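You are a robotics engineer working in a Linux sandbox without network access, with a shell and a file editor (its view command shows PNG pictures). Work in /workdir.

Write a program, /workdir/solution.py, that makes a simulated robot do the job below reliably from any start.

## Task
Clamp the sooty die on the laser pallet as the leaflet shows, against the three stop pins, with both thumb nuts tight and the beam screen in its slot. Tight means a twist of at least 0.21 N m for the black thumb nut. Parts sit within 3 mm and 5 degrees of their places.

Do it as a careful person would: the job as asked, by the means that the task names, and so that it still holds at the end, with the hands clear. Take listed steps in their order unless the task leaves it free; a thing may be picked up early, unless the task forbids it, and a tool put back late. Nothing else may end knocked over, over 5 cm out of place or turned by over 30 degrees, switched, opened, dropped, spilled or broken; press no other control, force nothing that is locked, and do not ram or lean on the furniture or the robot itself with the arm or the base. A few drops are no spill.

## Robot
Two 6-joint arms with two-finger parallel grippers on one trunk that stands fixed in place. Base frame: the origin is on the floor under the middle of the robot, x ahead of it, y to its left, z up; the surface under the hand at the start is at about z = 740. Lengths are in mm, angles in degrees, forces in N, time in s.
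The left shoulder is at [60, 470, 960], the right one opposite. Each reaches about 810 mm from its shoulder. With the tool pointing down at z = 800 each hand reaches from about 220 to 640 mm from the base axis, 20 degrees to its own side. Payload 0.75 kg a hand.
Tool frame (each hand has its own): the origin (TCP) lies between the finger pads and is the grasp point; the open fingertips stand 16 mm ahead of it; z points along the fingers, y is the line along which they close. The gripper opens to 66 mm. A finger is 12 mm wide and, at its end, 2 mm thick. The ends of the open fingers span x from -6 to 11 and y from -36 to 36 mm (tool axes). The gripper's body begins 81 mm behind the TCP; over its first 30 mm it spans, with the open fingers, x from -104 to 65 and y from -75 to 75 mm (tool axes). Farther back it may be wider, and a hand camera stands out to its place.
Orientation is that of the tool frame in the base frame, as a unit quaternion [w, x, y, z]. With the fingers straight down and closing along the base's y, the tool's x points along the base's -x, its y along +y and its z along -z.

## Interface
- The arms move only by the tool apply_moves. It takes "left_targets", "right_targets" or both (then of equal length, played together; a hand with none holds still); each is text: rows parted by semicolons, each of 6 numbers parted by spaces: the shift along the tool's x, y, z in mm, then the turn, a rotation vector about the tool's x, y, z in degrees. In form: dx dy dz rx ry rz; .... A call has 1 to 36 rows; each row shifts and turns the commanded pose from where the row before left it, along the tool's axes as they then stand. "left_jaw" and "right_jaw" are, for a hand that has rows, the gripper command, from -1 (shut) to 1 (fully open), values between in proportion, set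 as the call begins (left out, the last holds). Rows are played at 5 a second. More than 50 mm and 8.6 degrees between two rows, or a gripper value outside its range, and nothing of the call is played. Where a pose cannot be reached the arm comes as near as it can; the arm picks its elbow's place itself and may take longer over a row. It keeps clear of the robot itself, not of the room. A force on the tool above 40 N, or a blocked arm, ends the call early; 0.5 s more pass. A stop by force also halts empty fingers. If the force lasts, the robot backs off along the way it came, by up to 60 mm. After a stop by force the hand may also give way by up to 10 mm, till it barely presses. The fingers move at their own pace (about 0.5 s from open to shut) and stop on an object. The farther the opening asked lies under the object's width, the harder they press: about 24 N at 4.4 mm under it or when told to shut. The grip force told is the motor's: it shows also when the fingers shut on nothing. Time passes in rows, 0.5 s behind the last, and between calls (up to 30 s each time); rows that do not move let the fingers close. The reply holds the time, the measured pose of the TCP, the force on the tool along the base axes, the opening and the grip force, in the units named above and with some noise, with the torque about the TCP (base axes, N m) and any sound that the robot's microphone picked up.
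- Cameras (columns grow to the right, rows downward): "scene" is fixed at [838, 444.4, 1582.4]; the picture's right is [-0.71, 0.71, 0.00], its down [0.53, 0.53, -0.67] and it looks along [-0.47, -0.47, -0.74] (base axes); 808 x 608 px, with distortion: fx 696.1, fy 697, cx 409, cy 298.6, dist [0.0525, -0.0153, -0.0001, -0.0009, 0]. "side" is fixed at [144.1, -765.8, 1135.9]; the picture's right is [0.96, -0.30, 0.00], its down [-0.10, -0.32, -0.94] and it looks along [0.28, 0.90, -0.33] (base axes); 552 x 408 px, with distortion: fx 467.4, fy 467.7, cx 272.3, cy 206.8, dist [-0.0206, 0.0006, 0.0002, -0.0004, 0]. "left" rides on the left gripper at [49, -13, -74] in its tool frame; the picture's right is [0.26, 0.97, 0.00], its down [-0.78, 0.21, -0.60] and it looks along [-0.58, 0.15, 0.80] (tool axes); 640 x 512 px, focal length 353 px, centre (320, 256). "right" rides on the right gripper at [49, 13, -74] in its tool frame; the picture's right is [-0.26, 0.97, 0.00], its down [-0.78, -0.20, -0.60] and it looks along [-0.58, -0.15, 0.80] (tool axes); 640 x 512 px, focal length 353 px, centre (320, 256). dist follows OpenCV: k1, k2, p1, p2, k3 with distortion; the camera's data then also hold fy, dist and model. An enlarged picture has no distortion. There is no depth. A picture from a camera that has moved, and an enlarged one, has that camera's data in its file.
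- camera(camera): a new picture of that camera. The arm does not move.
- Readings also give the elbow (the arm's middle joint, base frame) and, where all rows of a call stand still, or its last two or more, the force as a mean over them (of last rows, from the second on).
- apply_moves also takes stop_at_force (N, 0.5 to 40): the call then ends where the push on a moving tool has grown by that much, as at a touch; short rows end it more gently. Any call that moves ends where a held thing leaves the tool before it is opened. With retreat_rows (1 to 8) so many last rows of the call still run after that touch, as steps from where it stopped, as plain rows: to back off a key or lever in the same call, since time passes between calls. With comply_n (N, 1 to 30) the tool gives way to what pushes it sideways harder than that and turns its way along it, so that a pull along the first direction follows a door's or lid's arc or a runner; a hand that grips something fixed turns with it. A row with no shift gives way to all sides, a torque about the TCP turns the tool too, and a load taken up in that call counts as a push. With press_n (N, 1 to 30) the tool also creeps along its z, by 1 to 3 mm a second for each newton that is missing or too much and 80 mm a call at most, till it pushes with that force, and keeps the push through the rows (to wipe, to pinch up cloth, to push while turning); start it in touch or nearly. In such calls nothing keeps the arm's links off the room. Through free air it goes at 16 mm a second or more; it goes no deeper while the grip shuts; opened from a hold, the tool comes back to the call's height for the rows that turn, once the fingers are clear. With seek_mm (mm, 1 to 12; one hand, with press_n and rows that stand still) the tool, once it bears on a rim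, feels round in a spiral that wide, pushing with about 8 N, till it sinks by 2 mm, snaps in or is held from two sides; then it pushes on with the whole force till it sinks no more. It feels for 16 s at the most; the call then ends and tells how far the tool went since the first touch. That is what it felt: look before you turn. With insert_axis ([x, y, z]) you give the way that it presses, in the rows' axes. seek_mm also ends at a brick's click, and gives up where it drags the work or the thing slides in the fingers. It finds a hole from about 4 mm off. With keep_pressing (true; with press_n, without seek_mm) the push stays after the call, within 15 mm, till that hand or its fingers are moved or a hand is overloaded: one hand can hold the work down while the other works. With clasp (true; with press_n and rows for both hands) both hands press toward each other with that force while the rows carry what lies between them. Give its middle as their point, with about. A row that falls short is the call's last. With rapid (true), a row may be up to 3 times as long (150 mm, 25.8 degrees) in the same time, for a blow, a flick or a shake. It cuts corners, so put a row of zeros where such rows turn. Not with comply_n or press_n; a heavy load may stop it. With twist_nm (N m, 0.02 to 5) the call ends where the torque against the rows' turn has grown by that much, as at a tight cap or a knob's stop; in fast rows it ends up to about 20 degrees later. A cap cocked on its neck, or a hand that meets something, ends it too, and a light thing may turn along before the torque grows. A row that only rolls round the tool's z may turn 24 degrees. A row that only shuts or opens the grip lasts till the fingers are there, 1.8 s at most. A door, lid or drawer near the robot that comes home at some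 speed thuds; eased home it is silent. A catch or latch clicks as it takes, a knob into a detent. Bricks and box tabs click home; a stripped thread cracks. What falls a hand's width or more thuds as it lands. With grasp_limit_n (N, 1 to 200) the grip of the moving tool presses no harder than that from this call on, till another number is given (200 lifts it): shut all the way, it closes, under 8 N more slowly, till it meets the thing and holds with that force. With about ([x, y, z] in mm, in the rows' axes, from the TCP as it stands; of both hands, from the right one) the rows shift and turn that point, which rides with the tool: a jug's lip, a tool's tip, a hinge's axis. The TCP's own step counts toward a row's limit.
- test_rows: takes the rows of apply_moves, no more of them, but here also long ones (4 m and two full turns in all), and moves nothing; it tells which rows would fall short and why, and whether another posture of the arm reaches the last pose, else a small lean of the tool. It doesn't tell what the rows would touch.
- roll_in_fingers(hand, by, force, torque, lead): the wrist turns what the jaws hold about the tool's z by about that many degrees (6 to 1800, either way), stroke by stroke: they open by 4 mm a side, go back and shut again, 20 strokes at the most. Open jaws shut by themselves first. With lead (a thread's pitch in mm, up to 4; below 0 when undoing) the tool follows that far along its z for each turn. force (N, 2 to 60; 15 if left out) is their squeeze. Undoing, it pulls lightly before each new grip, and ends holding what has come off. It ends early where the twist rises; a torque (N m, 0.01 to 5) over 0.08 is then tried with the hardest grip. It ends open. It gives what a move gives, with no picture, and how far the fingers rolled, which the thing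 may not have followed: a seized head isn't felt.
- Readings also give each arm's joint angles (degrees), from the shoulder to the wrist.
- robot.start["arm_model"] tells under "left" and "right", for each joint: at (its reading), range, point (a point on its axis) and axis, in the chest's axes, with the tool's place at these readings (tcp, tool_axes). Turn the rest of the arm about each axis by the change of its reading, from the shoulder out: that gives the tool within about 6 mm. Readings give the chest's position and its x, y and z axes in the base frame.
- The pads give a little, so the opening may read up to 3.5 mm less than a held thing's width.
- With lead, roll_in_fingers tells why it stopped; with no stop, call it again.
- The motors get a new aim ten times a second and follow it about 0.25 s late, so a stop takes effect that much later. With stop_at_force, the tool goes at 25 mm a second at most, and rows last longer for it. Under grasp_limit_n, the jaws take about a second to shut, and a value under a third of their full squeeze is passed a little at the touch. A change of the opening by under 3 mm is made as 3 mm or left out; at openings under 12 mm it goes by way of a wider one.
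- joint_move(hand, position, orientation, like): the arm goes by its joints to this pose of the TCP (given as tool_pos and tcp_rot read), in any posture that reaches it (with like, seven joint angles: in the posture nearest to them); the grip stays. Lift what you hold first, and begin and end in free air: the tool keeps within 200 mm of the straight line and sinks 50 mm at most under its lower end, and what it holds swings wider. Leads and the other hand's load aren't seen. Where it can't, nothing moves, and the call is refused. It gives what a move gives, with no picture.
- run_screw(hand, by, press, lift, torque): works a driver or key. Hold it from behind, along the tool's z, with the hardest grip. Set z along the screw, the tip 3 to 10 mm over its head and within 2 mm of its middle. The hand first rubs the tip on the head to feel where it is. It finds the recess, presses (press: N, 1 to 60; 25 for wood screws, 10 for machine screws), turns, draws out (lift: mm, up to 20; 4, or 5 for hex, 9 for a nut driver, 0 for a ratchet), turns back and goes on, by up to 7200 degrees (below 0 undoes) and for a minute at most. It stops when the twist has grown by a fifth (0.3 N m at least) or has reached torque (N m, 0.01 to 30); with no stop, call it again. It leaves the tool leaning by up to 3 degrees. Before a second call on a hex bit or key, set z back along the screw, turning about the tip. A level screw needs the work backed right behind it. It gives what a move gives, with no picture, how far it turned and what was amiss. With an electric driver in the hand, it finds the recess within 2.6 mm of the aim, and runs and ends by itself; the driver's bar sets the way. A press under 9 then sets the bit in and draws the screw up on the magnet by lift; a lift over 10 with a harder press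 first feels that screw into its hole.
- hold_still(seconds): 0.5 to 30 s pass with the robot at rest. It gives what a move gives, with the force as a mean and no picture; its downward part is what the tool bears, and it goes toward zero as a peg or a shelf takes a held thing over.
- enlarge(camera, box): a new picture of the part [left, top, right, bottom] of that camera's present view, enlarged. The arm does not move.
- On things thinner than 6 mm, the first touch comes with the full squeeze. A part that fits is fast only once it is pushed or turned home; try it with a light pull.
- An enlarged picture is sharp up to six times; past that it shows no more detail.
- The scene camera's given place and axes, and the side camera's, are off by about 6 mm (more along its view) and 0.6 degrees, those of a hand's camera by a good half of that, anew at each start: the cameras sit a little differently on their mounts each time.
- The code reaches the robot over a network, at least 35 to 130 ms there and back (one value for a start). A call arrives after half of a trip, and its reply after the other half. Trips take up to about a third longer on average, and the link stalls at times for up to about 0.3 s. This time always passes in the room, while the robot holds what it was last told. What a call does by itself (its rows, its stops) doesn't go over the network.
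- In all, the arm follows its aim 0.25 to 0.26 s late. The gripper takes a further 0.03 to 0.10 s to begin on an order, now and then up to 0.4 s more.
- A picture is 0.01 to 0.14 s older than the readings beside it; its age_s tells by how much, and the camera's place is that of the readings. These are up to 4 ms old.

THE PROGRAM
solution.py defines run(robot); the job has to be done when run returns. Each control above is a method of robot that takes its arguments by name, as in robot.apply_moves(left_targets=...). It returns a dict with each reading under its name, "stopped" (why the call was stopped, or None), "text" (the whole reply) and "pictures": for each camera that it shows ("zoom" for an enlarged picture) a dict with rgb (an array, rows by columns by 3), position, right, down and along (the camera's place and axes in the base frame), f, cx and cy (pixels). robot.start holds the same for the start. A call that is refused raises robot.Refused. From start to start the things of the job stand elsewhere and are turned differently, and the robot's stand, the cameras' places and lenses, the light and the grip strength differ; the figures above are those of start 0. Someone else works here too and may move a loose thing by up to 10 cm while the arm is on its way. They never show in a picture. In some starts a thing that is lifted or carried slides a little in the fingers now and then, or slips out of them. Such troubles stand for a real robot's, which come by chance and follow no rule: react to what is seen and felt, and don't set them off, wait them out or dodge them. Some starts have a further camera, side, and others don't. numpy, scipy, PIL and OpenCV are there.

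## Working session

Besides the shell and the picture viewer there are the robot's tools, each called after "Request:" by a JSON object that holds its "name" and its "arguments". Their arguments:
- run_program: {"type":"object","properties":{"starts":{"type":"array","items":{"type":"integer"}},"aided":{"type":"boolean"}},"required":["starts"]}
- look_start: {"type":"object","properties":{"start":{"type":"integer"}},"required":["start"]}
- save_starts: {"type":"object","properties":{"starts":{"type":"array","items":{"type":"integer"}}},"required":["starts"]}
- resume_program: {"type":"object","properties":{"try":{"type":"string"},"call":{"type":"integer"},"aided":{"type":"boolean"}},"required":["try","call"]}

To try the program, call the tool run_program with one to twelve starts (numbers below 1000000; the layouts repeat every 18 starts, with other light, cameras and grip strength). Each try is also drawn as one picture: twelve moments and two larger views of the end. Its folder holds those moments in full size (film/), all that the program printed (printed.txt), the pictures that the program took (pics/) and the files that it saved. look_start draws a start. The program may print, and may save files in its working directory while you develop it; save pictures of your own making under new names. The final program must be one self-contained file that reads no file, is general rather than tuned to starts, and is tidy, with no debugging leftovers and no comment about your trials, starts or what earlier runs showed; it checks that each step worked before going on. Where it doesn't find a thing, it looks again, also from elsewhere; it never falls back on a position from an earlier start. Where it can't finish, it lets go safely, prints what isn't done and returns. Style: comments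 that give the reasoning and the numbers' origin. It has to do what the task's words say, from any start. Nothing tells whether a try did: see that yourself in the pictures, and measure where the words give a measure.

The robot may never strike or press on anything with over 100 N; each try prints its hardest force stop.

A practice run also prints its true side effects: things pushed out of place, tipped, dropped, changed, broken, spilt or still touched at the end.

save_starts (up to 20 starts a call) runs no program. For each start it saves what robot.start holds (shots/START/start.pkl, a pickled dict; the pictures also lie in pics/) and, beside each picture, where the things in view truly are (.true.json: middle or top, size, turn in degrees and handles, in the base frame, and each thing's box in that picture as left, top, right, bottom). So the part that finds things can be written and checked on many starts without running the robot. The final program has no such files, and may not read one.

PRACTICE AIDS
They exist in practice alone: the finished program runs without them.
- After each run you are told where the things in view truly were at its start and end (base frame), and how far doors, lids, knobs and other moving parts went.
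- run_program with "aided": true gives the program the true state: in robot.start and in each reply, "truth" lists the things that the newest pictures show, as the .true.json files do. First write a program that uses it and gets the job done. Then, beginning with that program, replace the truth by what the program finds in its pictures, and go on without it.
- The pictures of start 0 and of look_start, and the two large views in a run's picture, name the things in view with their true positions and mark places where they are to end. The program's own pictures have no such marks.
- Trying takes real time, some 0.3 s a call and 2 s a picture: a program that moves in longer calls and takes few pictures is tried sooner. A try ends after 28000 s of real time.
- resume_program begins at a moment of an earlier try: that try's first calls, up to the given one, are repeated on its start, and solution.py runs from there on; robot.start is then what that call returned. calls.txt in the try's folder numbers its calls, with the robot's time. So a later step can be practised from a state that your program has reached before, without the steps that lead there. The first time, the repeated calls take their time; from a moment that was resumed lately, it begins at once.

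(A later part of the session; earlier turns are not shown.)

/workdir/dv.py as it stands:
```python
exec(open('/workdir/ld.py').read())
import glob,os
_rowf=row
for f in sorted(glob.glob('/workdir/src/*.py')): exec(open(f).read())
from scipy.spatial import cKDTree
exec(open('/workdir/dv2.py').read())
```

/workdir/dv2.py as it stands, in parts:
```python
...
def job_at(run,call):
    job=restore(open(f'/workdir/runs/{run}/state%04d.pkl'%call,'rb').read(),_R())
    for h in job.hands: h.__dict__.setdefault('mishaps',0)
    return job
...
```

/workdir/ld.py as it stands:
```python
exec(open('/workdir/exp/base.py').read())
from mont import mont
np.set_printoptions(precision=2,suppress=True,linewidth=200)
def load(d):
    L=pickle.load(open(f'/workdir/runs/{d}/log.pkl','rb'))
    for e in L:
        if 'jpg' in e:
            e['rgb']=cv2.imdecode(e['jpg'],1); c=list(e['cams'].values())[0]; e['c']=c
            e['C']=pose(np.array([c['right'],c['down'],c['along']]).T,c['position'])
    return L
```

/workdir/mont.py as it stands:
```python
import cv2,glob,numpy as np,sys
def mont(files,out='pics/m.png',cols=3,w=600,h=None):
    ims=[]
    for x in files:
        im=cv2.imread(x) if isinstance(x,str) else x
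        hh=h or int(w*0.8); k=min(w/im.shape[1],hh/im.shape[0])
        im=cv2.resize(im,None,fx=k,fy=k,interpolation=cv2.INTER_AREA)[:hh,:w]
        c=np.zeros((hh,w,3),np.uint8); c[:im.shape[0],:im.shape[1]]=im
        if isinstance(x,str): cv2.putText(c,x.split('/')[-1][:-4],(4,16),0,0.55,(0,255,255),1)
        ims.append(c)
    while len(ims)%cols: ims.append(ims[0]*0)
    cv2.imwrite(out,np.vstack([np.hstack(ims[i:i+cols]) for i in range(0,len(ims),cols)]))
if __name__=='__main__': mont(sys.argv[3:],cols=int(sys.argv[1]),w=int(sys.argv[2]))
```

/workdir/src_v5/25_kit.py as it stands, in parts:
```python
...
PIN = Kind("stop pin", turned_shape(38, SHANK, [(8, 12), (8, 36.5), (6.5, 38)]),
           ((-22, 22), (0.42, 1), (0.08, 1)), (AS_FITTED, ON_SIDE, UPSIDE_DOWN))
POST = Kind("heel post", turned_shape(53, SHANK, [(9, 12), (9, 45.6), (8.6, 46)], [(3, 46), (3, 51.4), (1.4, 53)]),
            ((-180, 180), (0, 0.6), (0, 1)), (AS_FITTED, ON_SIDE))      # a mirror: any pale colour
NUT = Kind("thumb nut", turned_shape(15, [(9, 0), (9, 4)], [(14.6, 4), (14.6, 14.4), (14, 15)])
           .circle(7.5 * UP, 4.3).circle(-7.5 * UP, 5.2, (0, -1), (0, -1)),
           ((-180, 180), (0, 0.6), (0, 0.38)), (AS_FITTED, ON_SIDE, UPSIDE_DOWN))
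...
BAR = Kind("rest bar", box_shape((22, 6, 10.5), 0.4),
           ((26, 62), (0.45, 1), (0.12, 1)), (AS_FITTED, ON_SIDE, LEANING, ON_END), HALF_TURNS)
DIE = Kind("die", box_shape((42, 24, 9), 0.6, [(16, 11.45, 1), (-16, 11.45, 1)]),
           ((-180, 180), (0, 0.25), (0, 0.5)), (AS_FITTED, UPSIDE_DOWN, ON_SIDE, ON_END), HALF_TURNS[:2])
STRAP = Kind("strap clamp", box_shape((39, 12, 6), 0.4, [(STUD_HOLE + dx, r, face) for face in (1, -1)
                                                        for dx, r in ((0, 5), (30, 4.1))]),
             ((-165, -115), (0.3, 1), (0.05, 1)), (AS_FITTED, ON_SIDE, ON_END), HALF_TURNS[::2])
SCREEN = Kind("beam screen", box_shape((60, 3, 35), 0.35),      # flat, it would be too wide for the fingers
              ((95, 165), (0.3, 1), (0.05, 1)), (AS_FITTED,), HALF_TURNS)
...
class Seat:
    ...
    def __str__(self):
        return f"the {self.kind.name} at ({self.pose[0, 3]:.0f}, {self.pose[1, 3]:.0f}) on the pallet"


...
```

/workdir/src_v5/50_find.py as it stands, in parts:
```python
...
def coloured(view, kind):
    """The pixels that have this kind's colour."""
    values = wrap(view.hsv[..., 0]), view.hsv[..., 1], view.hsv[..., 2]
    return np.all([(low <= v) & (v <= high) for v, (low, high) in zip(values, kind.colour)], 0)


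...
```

```bash
cd /workdir; grep -E "MOVE|TROUBLE|PLACED|LOOK|candidate (rest|stop)" runs/020_start47/notes.txt | sed 's/ on the pallet//' | cut -c1-130 | head -60; echo; grep -E "MOVE|TROUBLE|PLACED|LOOK|candidate (rest|stop)" runs/019_start38/notes.txt | sed 's/ on the pallet//' | cut -c1-130 | head -40; python mont.py 3 1500 runs/020_start56/s010_wide.jpg runs/020_start56/s011_cand.jpg runs/020_start56/s025_cand.jpg runs/020_start56/s006_wide.jpg runs/020_start56/s030_cand.jpg runs/020_start56/s024_wide.jpg
```

```text
  112   16 LOOK left (-130, 50) ['thumb nut']
  120   18 LOOK left (-90, 190) ['stop pin', 'rest bar', 'heel post', 'thumb nut']
  127   19 candidate rest bar 0.81 0.90 166 [-102.03  270.1    -9.55] [0.04 0.01 1.  ]
  134   20 candidate rest bar 0.48 0.60 52 [-129.11  269.41   -1.95] [-0.38  0.    0.92]
  171   27 LOOK left (-50, 330) ['stop pin', 'rest bar', 'thumb nut']
  177   28 candidate stop pin 0.63 0.94 329 [ 11.09 251.86  -1.18] [0. 0. 1.]
  182   29 candidate stop pin 0.55 0.94 261 [ 89.5  290.75 -13.43] [-0.  0.  1.]
  191   31 candidate stop pin 0.52 0.91 225 [ 88.88 291.   -12.84] [-0.  0.  1.]
  202   32 LOOK left (60, 330) ['rest bar', 'thumb nut']
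  209   34 LOOK left (60, 200) ['rest bar', 'thumb nut']
  218   35 LOOK left (-160, -20) ['thumb nut']
  239   37 LOOK right (-100, -130) ['strap clamp', 'beam screen', 'die']
  271   42 LOOK right (-10, -250) ['strap clamp', 'beam screen', 'die']
  296   46 LOOK right (-100, -250) ['strap clamp']
  311   48 LOOK left (-90, 190) ['rest bar']
  315   49 candidate rest bar 1 0.78 117 [-3.47 26.12 -6.08] [-0.01  0.1   1.  ]
  320   50 MOVE left stop pin 0.31 the stop pin at (32, 24) [ 11.09 251.86  -1.  ] [ 27.72  31.98  99.19 -12.54  40.4   52.97] [44
  388   57 PLACED stop pin the stop pin at (32, 24) [ 0.2  -0.19  0.36  0.2   0.15  0.  ]
  431   71 LOOK left (-90, 190) ['stop pin']
  436   72 LOOK left (-50, 330) ['stop pin']
  440   73 candidate stop pin 0.52 0.96 264 [ 89.45 290.95 -13.27] [-0.  0.  1.]
  444   74 candidate stop pin 0.49 0.94 251 [ 88.9  291.04 -12.87] [-0.  0.  1.]
  459   83 MOVE left stop pin 14.94 the stop pin at (32, -24) [ 89.45 290.95 -13.  ] [ 21.27  33.81 103.75 -37.84  15.27  51.18] [
  470   84 TROUBLE the stop pin is not where it was
  482   85 LOOK left [ 89.45 290.95   0.  ] ['stop pin']
  487   86 LOOK left [174.45 290.95   0.  ] ['stop pin']
  493   87 LOOK left [131.95 364.56   0.  ] ['stop pin']
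  498   88 LOOK left [ 46.95 364.56   0.  ] ['stop pin']
  504   89 LOOK left [  4.45 290.95   0.  ] ['stop pin']
  508   89 candidate stop pin 0.46 0.94 308 [100.1  187.3  -24.33] [ 1. -0.  0.]
  509   90 MOVE left stop pin 1.62 the stop pin at (32, -24) [ 88.9  291.04 -13.  ] [ 22.63  56.1   56.01 -16.08  79.37 133.89] [4
  579   97 PLACED stop pin the stop pin at (32, -24) [ 0.28 -0.28  0.15  0.18  0.23  0.  ]
  589  102 MOVE left stop pin 12.45 the stop pin at (-124, 140) [100.1  187.3  -23.98] [  28.48   51.35   67.16   -7.73   49.94 -1
  660  109 PLACED stop pin None [ 0.39 -1.51 -0.15  0.04 -0.23  0.  ]
  662  109 MOVE left stop pin 5.41 the stop pin at (0, 50) [-122.49  140.15  -11.93] [ 57.64  53.76  69.93 -22.18  89.55 151.23] [
  726  117 PLACED stop pin the stop pin at (0, 50) [ 0.33 -0.31  0.25  0.01  0.17  0.  ]
  747  121 LOOK left (-90, 190) ['rest bar']
  750  122 candidate rest bar 0.83 0.87 167 [-101.57  270.13   -9.46] [0.02 0.   1.  ]
  753  123 candidate rest bar 0.47 0.77 99 [-114.72  269.75   -9.6 ] [ 1.   -0.    0.09]
  758  124 LOOK left (-50, 330) ['rest bar']
  764  125 LOOK left (60, 330) ['rest bar']
  768  126 LOOK left (60, 200) ['rest bar']
  775  126 LOOK left (-90, 190) ['rest bar']
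  779  127 candidate rest bar 1 0.73 94 [-1.47 25.91 -6.29] [0.12 0.08 0.99]
  786  130 candidate rest bar 0.75 0.90 223 [-109.91  357.6   -21.72] [0.02 0.03 1.  ]
  787  130 MOVE left rest bar 3.23 the rest bar at (0, 24) [-109.91  357.6   -21.62] [ 16.68  21.29 126.02  -1.81  30.47 -11.23] [
  856  137 PLACED rest bar the rest bar at (0, 24) [-0.2  -0.02 -0.24  0.75  1.29 -0.99]
  857  138 MOVE left rest bar 3.80 the rest bar at (0, -24) [-101.57  270.13   -9.62] [  23.98   32.91  102.43    7.2    60.72 -16
  931  144 PLACED rest bar the rest bar at (0, -24) [-0.39 -0.02 -0.1   0.7   1.56 -0.65]
  935  148 MOVE right die 8.85 the die at (0, 0) [ -39.19 -304.61  -11.18] [  13.37   32.52  109.26   47.14   44.15 -114.72] [ 43.
 1007  155 PLACED die the die at (0, 0) [-0.08 -0.08  0.1  -0.05 -0.05 -0.09]
 1009  156 MOVE left heel post 0.00 the heel post at (0, 100) [-108.61  241.14    6.5 ] [ 33.88  21.1  117.65  -1.84  39.11  31.66
 1078  163 PLACED heel post the heel post at (0, 100) [ 0.4  -0.42  0.38 -0.29  0.15  0.  ]
 1079  163 MOVE left heel post 3.66 the heel post at (0, -100) [-52.61 327.24  -5.5 ] [ 37.15  24.3  131.9  -83.55  34.48 138.82] 
 1152  170 PLACED heel post the heel post at (0, -100) [ 0.36 -0.35  0.07 -0.12 -0.07  0.  ]
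 1153  170 MOVE left strap clamp 1.82 the strap clamp at (0, 72) [-113.59  -94.57   -6.12] [ 60.12  61.27  43.81   3.3   64.43 -34
 1225  176 PLACED strap clamp the strap clamp at (0, 72) [-0.22 -0.9   0.72  1.05  1.13  0.16]
 1226  177 MOVE right strap clamp 1.20 the strap clamp at (0, -72) [-113.17 -228.16   -6.12] [ 36.78  26.59 112.26  13.72  37.83 1
 1296  183 PLACED strap clamp the strap clamp at (0, -72) [-0.47  0.55 -0.1  -1.36  1.88 -0.27]
 1306  191 MOVE left thumb nut 11.50 the thumb nut at (-112, 210) [-175.67   98.12  -17.4 ] [ 56.22  32.03 104.98  -2.13  41.01  4

  189   23 LOOK left (-130, 50) ['thumb nut']
  216   25 LOOK left (-90, 190) ['stop pin', 'rest bar', 'heel post', 'thumb nut']
  231   27 candidate rest bar 0.75 0.76 145 [-48.01 212.17 -10.03] [ 0.06 -0.02  1.  ]
  284   33 LOOK left (-50, 330) ['stop pin', 'rest bar', 'heel post']
  309   36 candidate stop pin 0.56 0.57 191 [ 80.62 269.18  -2.02] [ 0.01 -0.   -1.  ]
  316   37 candidate stop pin 0.53 0.93 328 [ 29.21 365.09 -13.24] [0. 0. 1.]
  329   39 candidate stop pin 0.51 0.73 107 [ 68.19 273.76  -0.85] [-0.07  0.03  1.  ]
  375   43 LOOK left (60, 330) ['rest bar']
  385   44 LOOK left (60, 200) ['rest bar']
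  397   45 LOOK right (-100, -130) ['strap clamp', 'beam screen', 'die']
  448   52 LOOK right (-10, -250) ['strap clamp', 'beam screen']
  462   53 LOOK right (-100, -250) ['strap clamp']
  476   56 LOOK left (-90, 190) ['rest bar']
  479   56 candidate rest bar 0.60 0.93 190 [-118.51  347.92  -27.24] [ 0.8  -0.6   0.01]
  480   57 MOVE left stop pin 1.14 the stop pin at (32, 24) [ 29.21 365.09 -13.  ] [  10.54   47.59   73.3    12.3    77.03 -151.0
  542   63 PLACED stop pin the stop pin at (32, 24) [ 0.5  -0.45  0.32  0.03  0.06  0.  ]
  543   63 MOVE left stop pin 5.18 the stop pin at (32, -24) [ 68.19 273.76  -0.79] [ 28.71  33.55 103.11 -47.97  18.87  74.28] [ 
  554   65 TROUBLE the stop pin is not where it was
  565   66 LOOK left [ 68.19 273.76   0.  ] ['stop pin']
  569   67 LOOK left [153.19 273.76   0.  ] ['stop pin']
  574   67 LOOK left [110.69 347.37   0.  ] ['stop pin']
  577   68 LOOK left [ 25.69 347.37   0.  ] ['stop pin']
  581   68 LOOK left [-16.81 273.76   0.  ] ['stop pin']
  585   69 LOOK left [ 25.69 200.15   0.  ] ['stop pin']
  587   69 candidate stop pin 0.66 0.90 329 [ 57.23 152.71  -1.45] [0. 0. 1.]
  588   70 MOVE left stop pin 4.37 the stop pin at (32, -24) [ 57.23 152.71  -1.  ] [ 37.89  41.86  85.53 -19.95  25.97  37.85] [ 
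  632   74 PLACED stop pin the stop pin at (32, -24) [ 0.52 -0.4  -0.02 -0.24 -0.18  0.  ]
  635   77 MOVE left stop pin 16.78 the stop pin at (-112, 290) [ 80.62 269.18  -2.02] [ 8.4  58.47 59.9  42.94 75.47 64.96] [ 55.
  644   78 TROUBLE the stop pin lies otherwise than thought
  650   78 MOVE left stop pin 0.91 the stop pin at (0, 50) [ 80.48 268.85 -13.  ] [ 26.47  41.19  86.1  -13.56  36.14  40.11] [ 41
  709   83 PLACED stop pin the stop pin at (0, 50) [ 0.35 -0.23  0.07 -0.04  0.04  0.  ]
  709   84 MOVE left rest bar 1.77 the rest bar at (0, 24) [-48.01 212.17  -9.19] [ 45.34  44.09  79.99 -16.29  68.69 123.54] [ 53
  761   87 PLACED rest bar the rest bar at (0, 24) [-0.3  -0.02 -0.36  2.27 -0.46  0.72]
  764   90 MOVE left rest bar 19.92 the rest bar at (-124, 230) [-118.51  347.92  -26.12] [ 25.3   22.8  125.34   1.52  32.42 -99.
  771   91 TROUBLE the rest bar lies otherwise than thought
  785   95 MOVE left heel post 8.03 the heel post at (-112, 50) [-20.8  336.22  -5.5 ] [ 20.22  31.35 101.42   2.05  47.57  22.45]
  825  100 PLACED heel post None [ 1.75 -1.02  0.32  0.03  0.12  0.  ]
  834  103 LOOK left (-90, 190) ['rest bar']
  838  103 LOOK left (-50, 330) ['rest bar']
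  842  104 LOOK left (60, 330) ['rest bar']
```

View /workdir/pics/m.png

```text
read_image /workdir/pics/m.png failed: ret.returncode=1, ret.stderr=b'convert: the picture is 4500x2400 pixels; each side may be at most 4096\n'
```

```bash
cd /workdir; python mont.py 3 560 runs/020_start56/s010_wide.jpg runs/020_start56/s011_cand.jpg runs/020_start56/s025_cand.jpg runs/020_start56/s006_wide.jpg runs/020_start56/s030_cand.jpg runs/020_start56/s024_wide.jpg
```

```text
(no output)
```

View /workdir/pics/m.png

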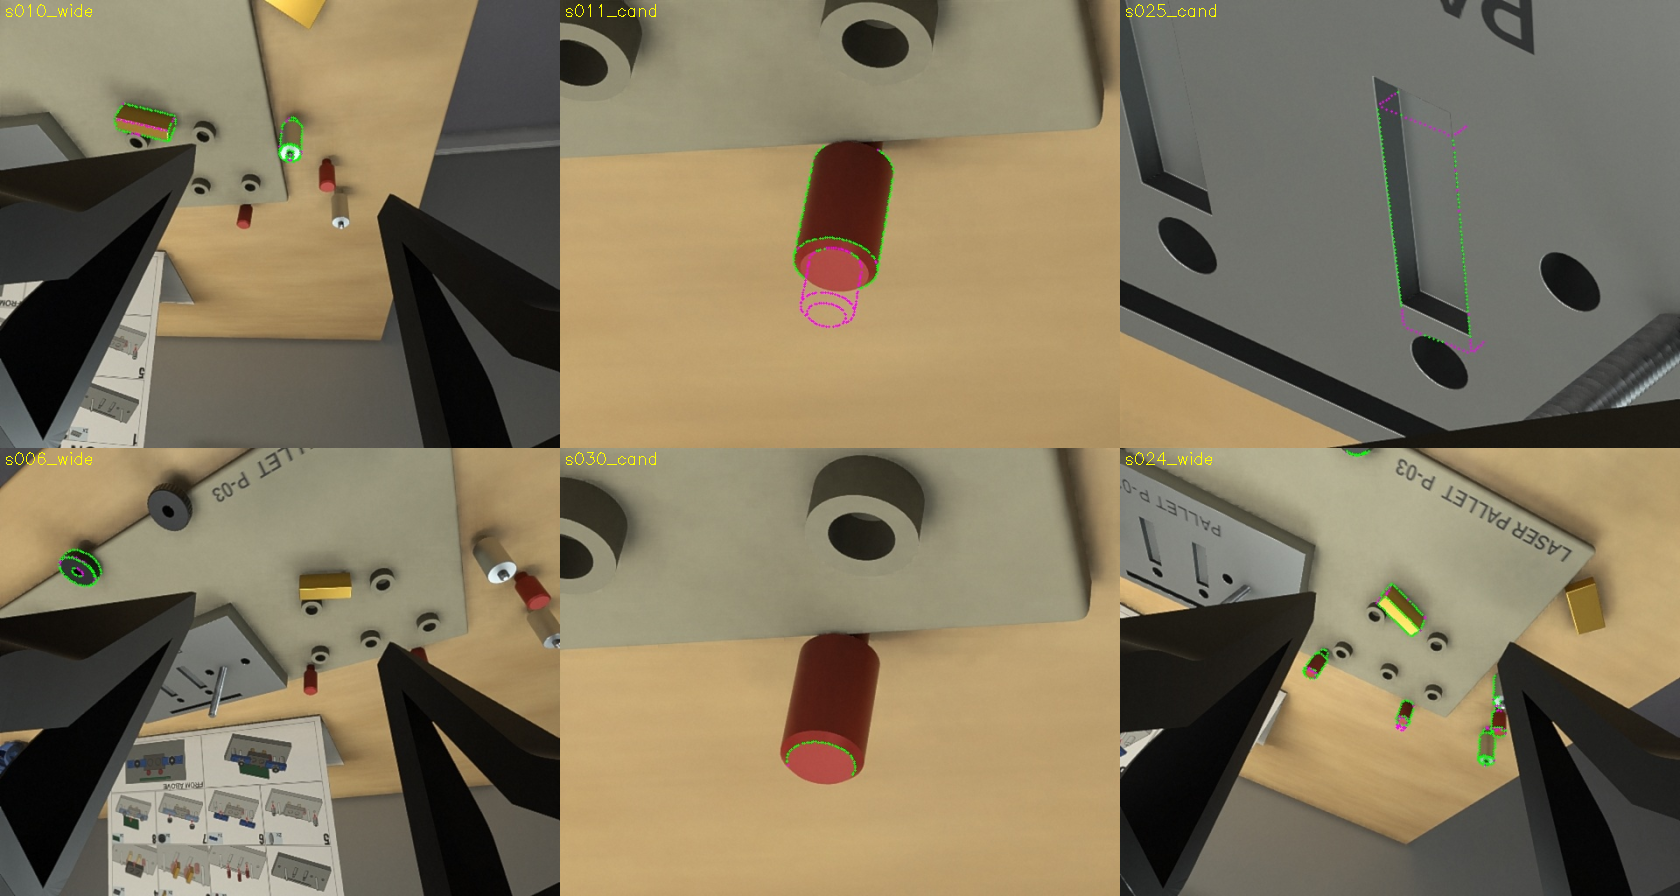

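```bash
cd /workdir; cat > t67.py <<'EOF'
exec(open('dv.py').read())
import collections,re
K={k.name:k for k in (PIN,BAR,POST,NUT,DIE,STRAP,SCREEN)}
D=collections.defaultdict(list)
for r in sorted(glob.glob('runs/019_start*')+glob.glob('runs/020_start*')):
    L=open(r+'/notes.txt').read().split('\n')
    cps=[int(l.split()[3]) for l in L if ' CHECKPOINT ' in l]
    if len(cps)<3: continue
    gains={h.side:h.gain for h in job_at(r[5:],cps[1]).site.hands}; side='left'; ns=0
    for i,l in enumerate(L[:-1]):
        m=re.search(r'(MOVE|LOOK|SWEEP) (left|right)',l)
        if m: side=m.group(2); ctx=m.group(1)
        m=re.search(r'(measure|candidate) ([a-z ]+?) ([\d.]+) ([\d.]+) ',l)
        if not m or ' snap ' not in L[i+1]: continue
        k=K[m.group(2)]; share=float(m.group(3 if m.group(1)=='measure' else 4))
        if share<0.55: continue
        if ctx=='SWEEP':
            ns+=1
            if ns%10: continue
        f=glob.glob(r+'/s%03d_*.jpg'%int(L[i+1].split()[3]))[0]
        im=cv2.imread(f)[:,:,::-1].astype(np.float32)
        dots=((im[...,1]>200)&(im[...,0]<70)&(im[...,2]<70))|((im[...,1]<80)&(im[...,0]>190)&(im[...,2]>190))
        if dots.sum()<10: continue
        mask=np.zeros(dots.shape,np.uint8); cv2.fillConvexPoly(mask,cv2.convexHull(np.argwhere(dots)[:,::-1].astype(np.int32).copy()),1)
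        body=(mask>0)&~(cv2.dilate(dots.astype(np.uint8),np.ones((5,5)))>0)
        class V: hsv=cv2.cvtColor(np.minimum(im*gains[side]/255,1).astype(np.float32),cv2.COLOR_RGB2HSV)
        D[k.name,m.group(1)].append((round(float(coloured(V,k)[body].mean()),2) if body.any() else 1,share,f[5:]))
for k in sorted(D):
    a=np.array([x[0] for x in D[k]]); print(k,len(a),np.percentile(a,(1,5,25,50)).round(2),sorted(D[k])[:4])
EOF
python t67.py
```

```text
('beam screen', 'candidate') 23 [0.88 0.88 0.89 0.89] [(0.88, 0.81, '020_start64/s017_cand.jpg'), (0.88, 0.82, '019_start42/s018_cand.jpg'), (0.88, 0.94, '020_start59/s018_cand.jpg'), (0.88, 0.97, '020_start50/s019_cand.jpg')]
('beam screen', 'measure') 124 [0.48 0.52 0.65 0.86] [(0.47, 0.89, '020_start57/s101_beam_screen.jpg'), (0.47, 0.95, '019_start37/s108_beam_screen.jpg'), (0.5, 0.82, '020_start49/s109_beam_screen.jpg'), (0.5, 0.93, '020_start59/s102_beam_screen.jpg')]
('die', 'candidate') 23 [0.72 0.77 0.78 0.81] [(0.7, 0.91, '019_start44/s016_cand.jpg'), (0.77, 0.84, '020_start57/s015_cand.jpg'), (0.78, 0.81, '020_start55/s016_cand.jpg'), (0.78, 0.83, '020_start49/s017_cand.jpg')]
('die', 'measure') 217 [0.62 0.74 0.88 0.93] [(0.57, 0.59, '020_start47/s070_die.jpg'), (0.6, 0.58, '019_start48/s051_die.jpg'), (0.62, 0.67, '019_start37/s044_die.jpg'), (0.63, 0.72, '020_start59/s046_die.jpg')]
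('heel post', 'candidate') 46 [0.97 0.98 0.99 0.99] [(0.97, 0.81, '020_start59/s011_cand.jpg'), (0.98, 0.82, '019_start36/s005_cand.jpg'), (0.98, 0.91, '019_start41/s011_cand.jpg'), (0.98, 0.92, '019_start38/s005_cand.jpg')]
('heel post', 'measure') 252 [0.95 0.96 0.97 0.98] [(0.94, 0.78, '019_start38/s093_heel_post.jpg'), (0.95, 0.81, '019_start46/s076_heel_post.jpg'), (0.95, 0.81, '020_start42/s052_heel_post.jpg'), (0.95, 0.83, '019_start46/s075_heel_post.jpg')]
('rest bar', 'candidate') 51 [0.   0.36 0.92 0.94] [(0.0, 0.73, '020_start47/s059_cand.jpg'), (0.0, 0.78, '020_start47/s024_cand.jpg'), (0.0, 0.82, '019_start43/s007_cand.jpg'), (0.73, 0.98, '019_start48/s006_cand.jpg')]
('rest bar', 'measure') 181 [0.   0.27 0.86 0.9 ] [(0.0, 0.9, '019_start36/s035_rest_bar.jpg'), (0.0, 0.93, '019_start39/s040_rest_bar.jpg'), (0.0, 1.0, '019_start42/s037_rest_bar.jpg'), (0.0, 1.0, '019_start42/s038_rest_bar.jpg')]
('stop pin', 'candidate') 74 [0.8  0.87 0.9  0.91] [(0.79, 0.73, '019_start38/s010_cand.jpg'), (0.81, 0.57, '019_start38/s008_cand.jpg'), (0.84, 0.96, '020_start50/s014_cand.jpg'), (0.87, 0.8, '019_start48/s014_cand.jpg')]
('stop pin', 'measure') 379 [0.22 0.68 0.82 0.85] [(0.0, 0.97, '019_start46/s050_stop_pin.jpg'), (0.11, 0.97, '019_start40/s036_stop_pin.jpg'), (0.21, 0.95, '020_start47/s050_stop_pin.jpg'), (0.21, 0.97, '020_start53/s046_stop_pin.jpg')]
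('strap clamp', 'candidate') 46 [0.74 0.74 0.76 0.78] [(0.74, 0.89, '020_start59/s020_cand.jpg'), (0.74, 0.9, '019_start41/s020_cand.jpg'), (0.74, 0.9, '020_start64/s019_cand.jpg'), (0.74, 0.91, '019_start37/s020_cand.jpg')]
('strap clamp', 'measure') 230 [0.7  0.74 0.84 0.9 ] [(0.66, 0.86, '019_start44/s108_strap_clamp.jpg'), (0.69, 0.83, '019_start38/s154_strap_clamp.jpg'), (0.69, 0.86, '020_start53/s130_strap_clamp.jpg'), (0.73, 0.97, '020_start49/s118_strap_clamp.jpg')]
('thumb nut', 'candidate') 49 [0.54 0.89 0.93 0.94] [(0.33, 0.77, '020_start50/s003_cand.jpg'), (0.77, 0.81, '020_start55/s002_cand.jpg'), (0.88, 0.78, '019_start48/s003_cand.jpg'), (0.9, 0.8, '019_start43/s002_cand.jpg')]
('thumb nut', 'measure') 239 [0.46 0.82 0.89 0.9 ] [(0.32, 0.75, '019_start40/s076_thumb_nut.jpg'), (0.44, 0.81, '019_start48/s119_thumb_nut.jpg'), (0.46, 0.84, '019_start43/s073_thumb_nut.jpg'), (0.47, 0.82, '019_start37/s077_thumb_nut.jpg')]
```

```bash
cd /workdir; python mont.py 4 420 runs/019_start43/s007_cand.jpg runs/019_start43/s00[4-6]_wide.jpg runs/019_start36/s035_rest_bar.jpg runs/019_start39/s040_rest_bar.jpg runs/019_start42/s037_rest_bar.jpg runs/019_start46/s050_stop_pin.jpg runs/020_start50/s003_cand.jpg runs/019_start48/s006_cand.jpg; grep -E "LOOK|candidate rest" runs/019_start43/notes.txt | head
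```

```text
  179   22 LOOK left (-130, 50) ['thumb nut']
  208   25 LOOK left (-90, 190) ['stop pin', 'rest bar', 'heel post']
  219   26 candidate rest bar 0.74 0.82 176 [-57.51 221.32 -10.81] [0.06 0.01 1.  ]
  225   27 candidate rest bar 0.60 0.82 235 [-29.74 353.07 -22.57] [-0.    0.01  1.  ]
  273   32 LOOK left (-50, 330) ['stop pin']
  301   34 LOOK right (-100, -130) ['strap clamp', 'beam screen', 'die']
  358   41 LOOK right (-10, -250) ['strap clamp', 'beam screen']
  373   42 LOOK right (-100, -250) ['strap clamp']
```

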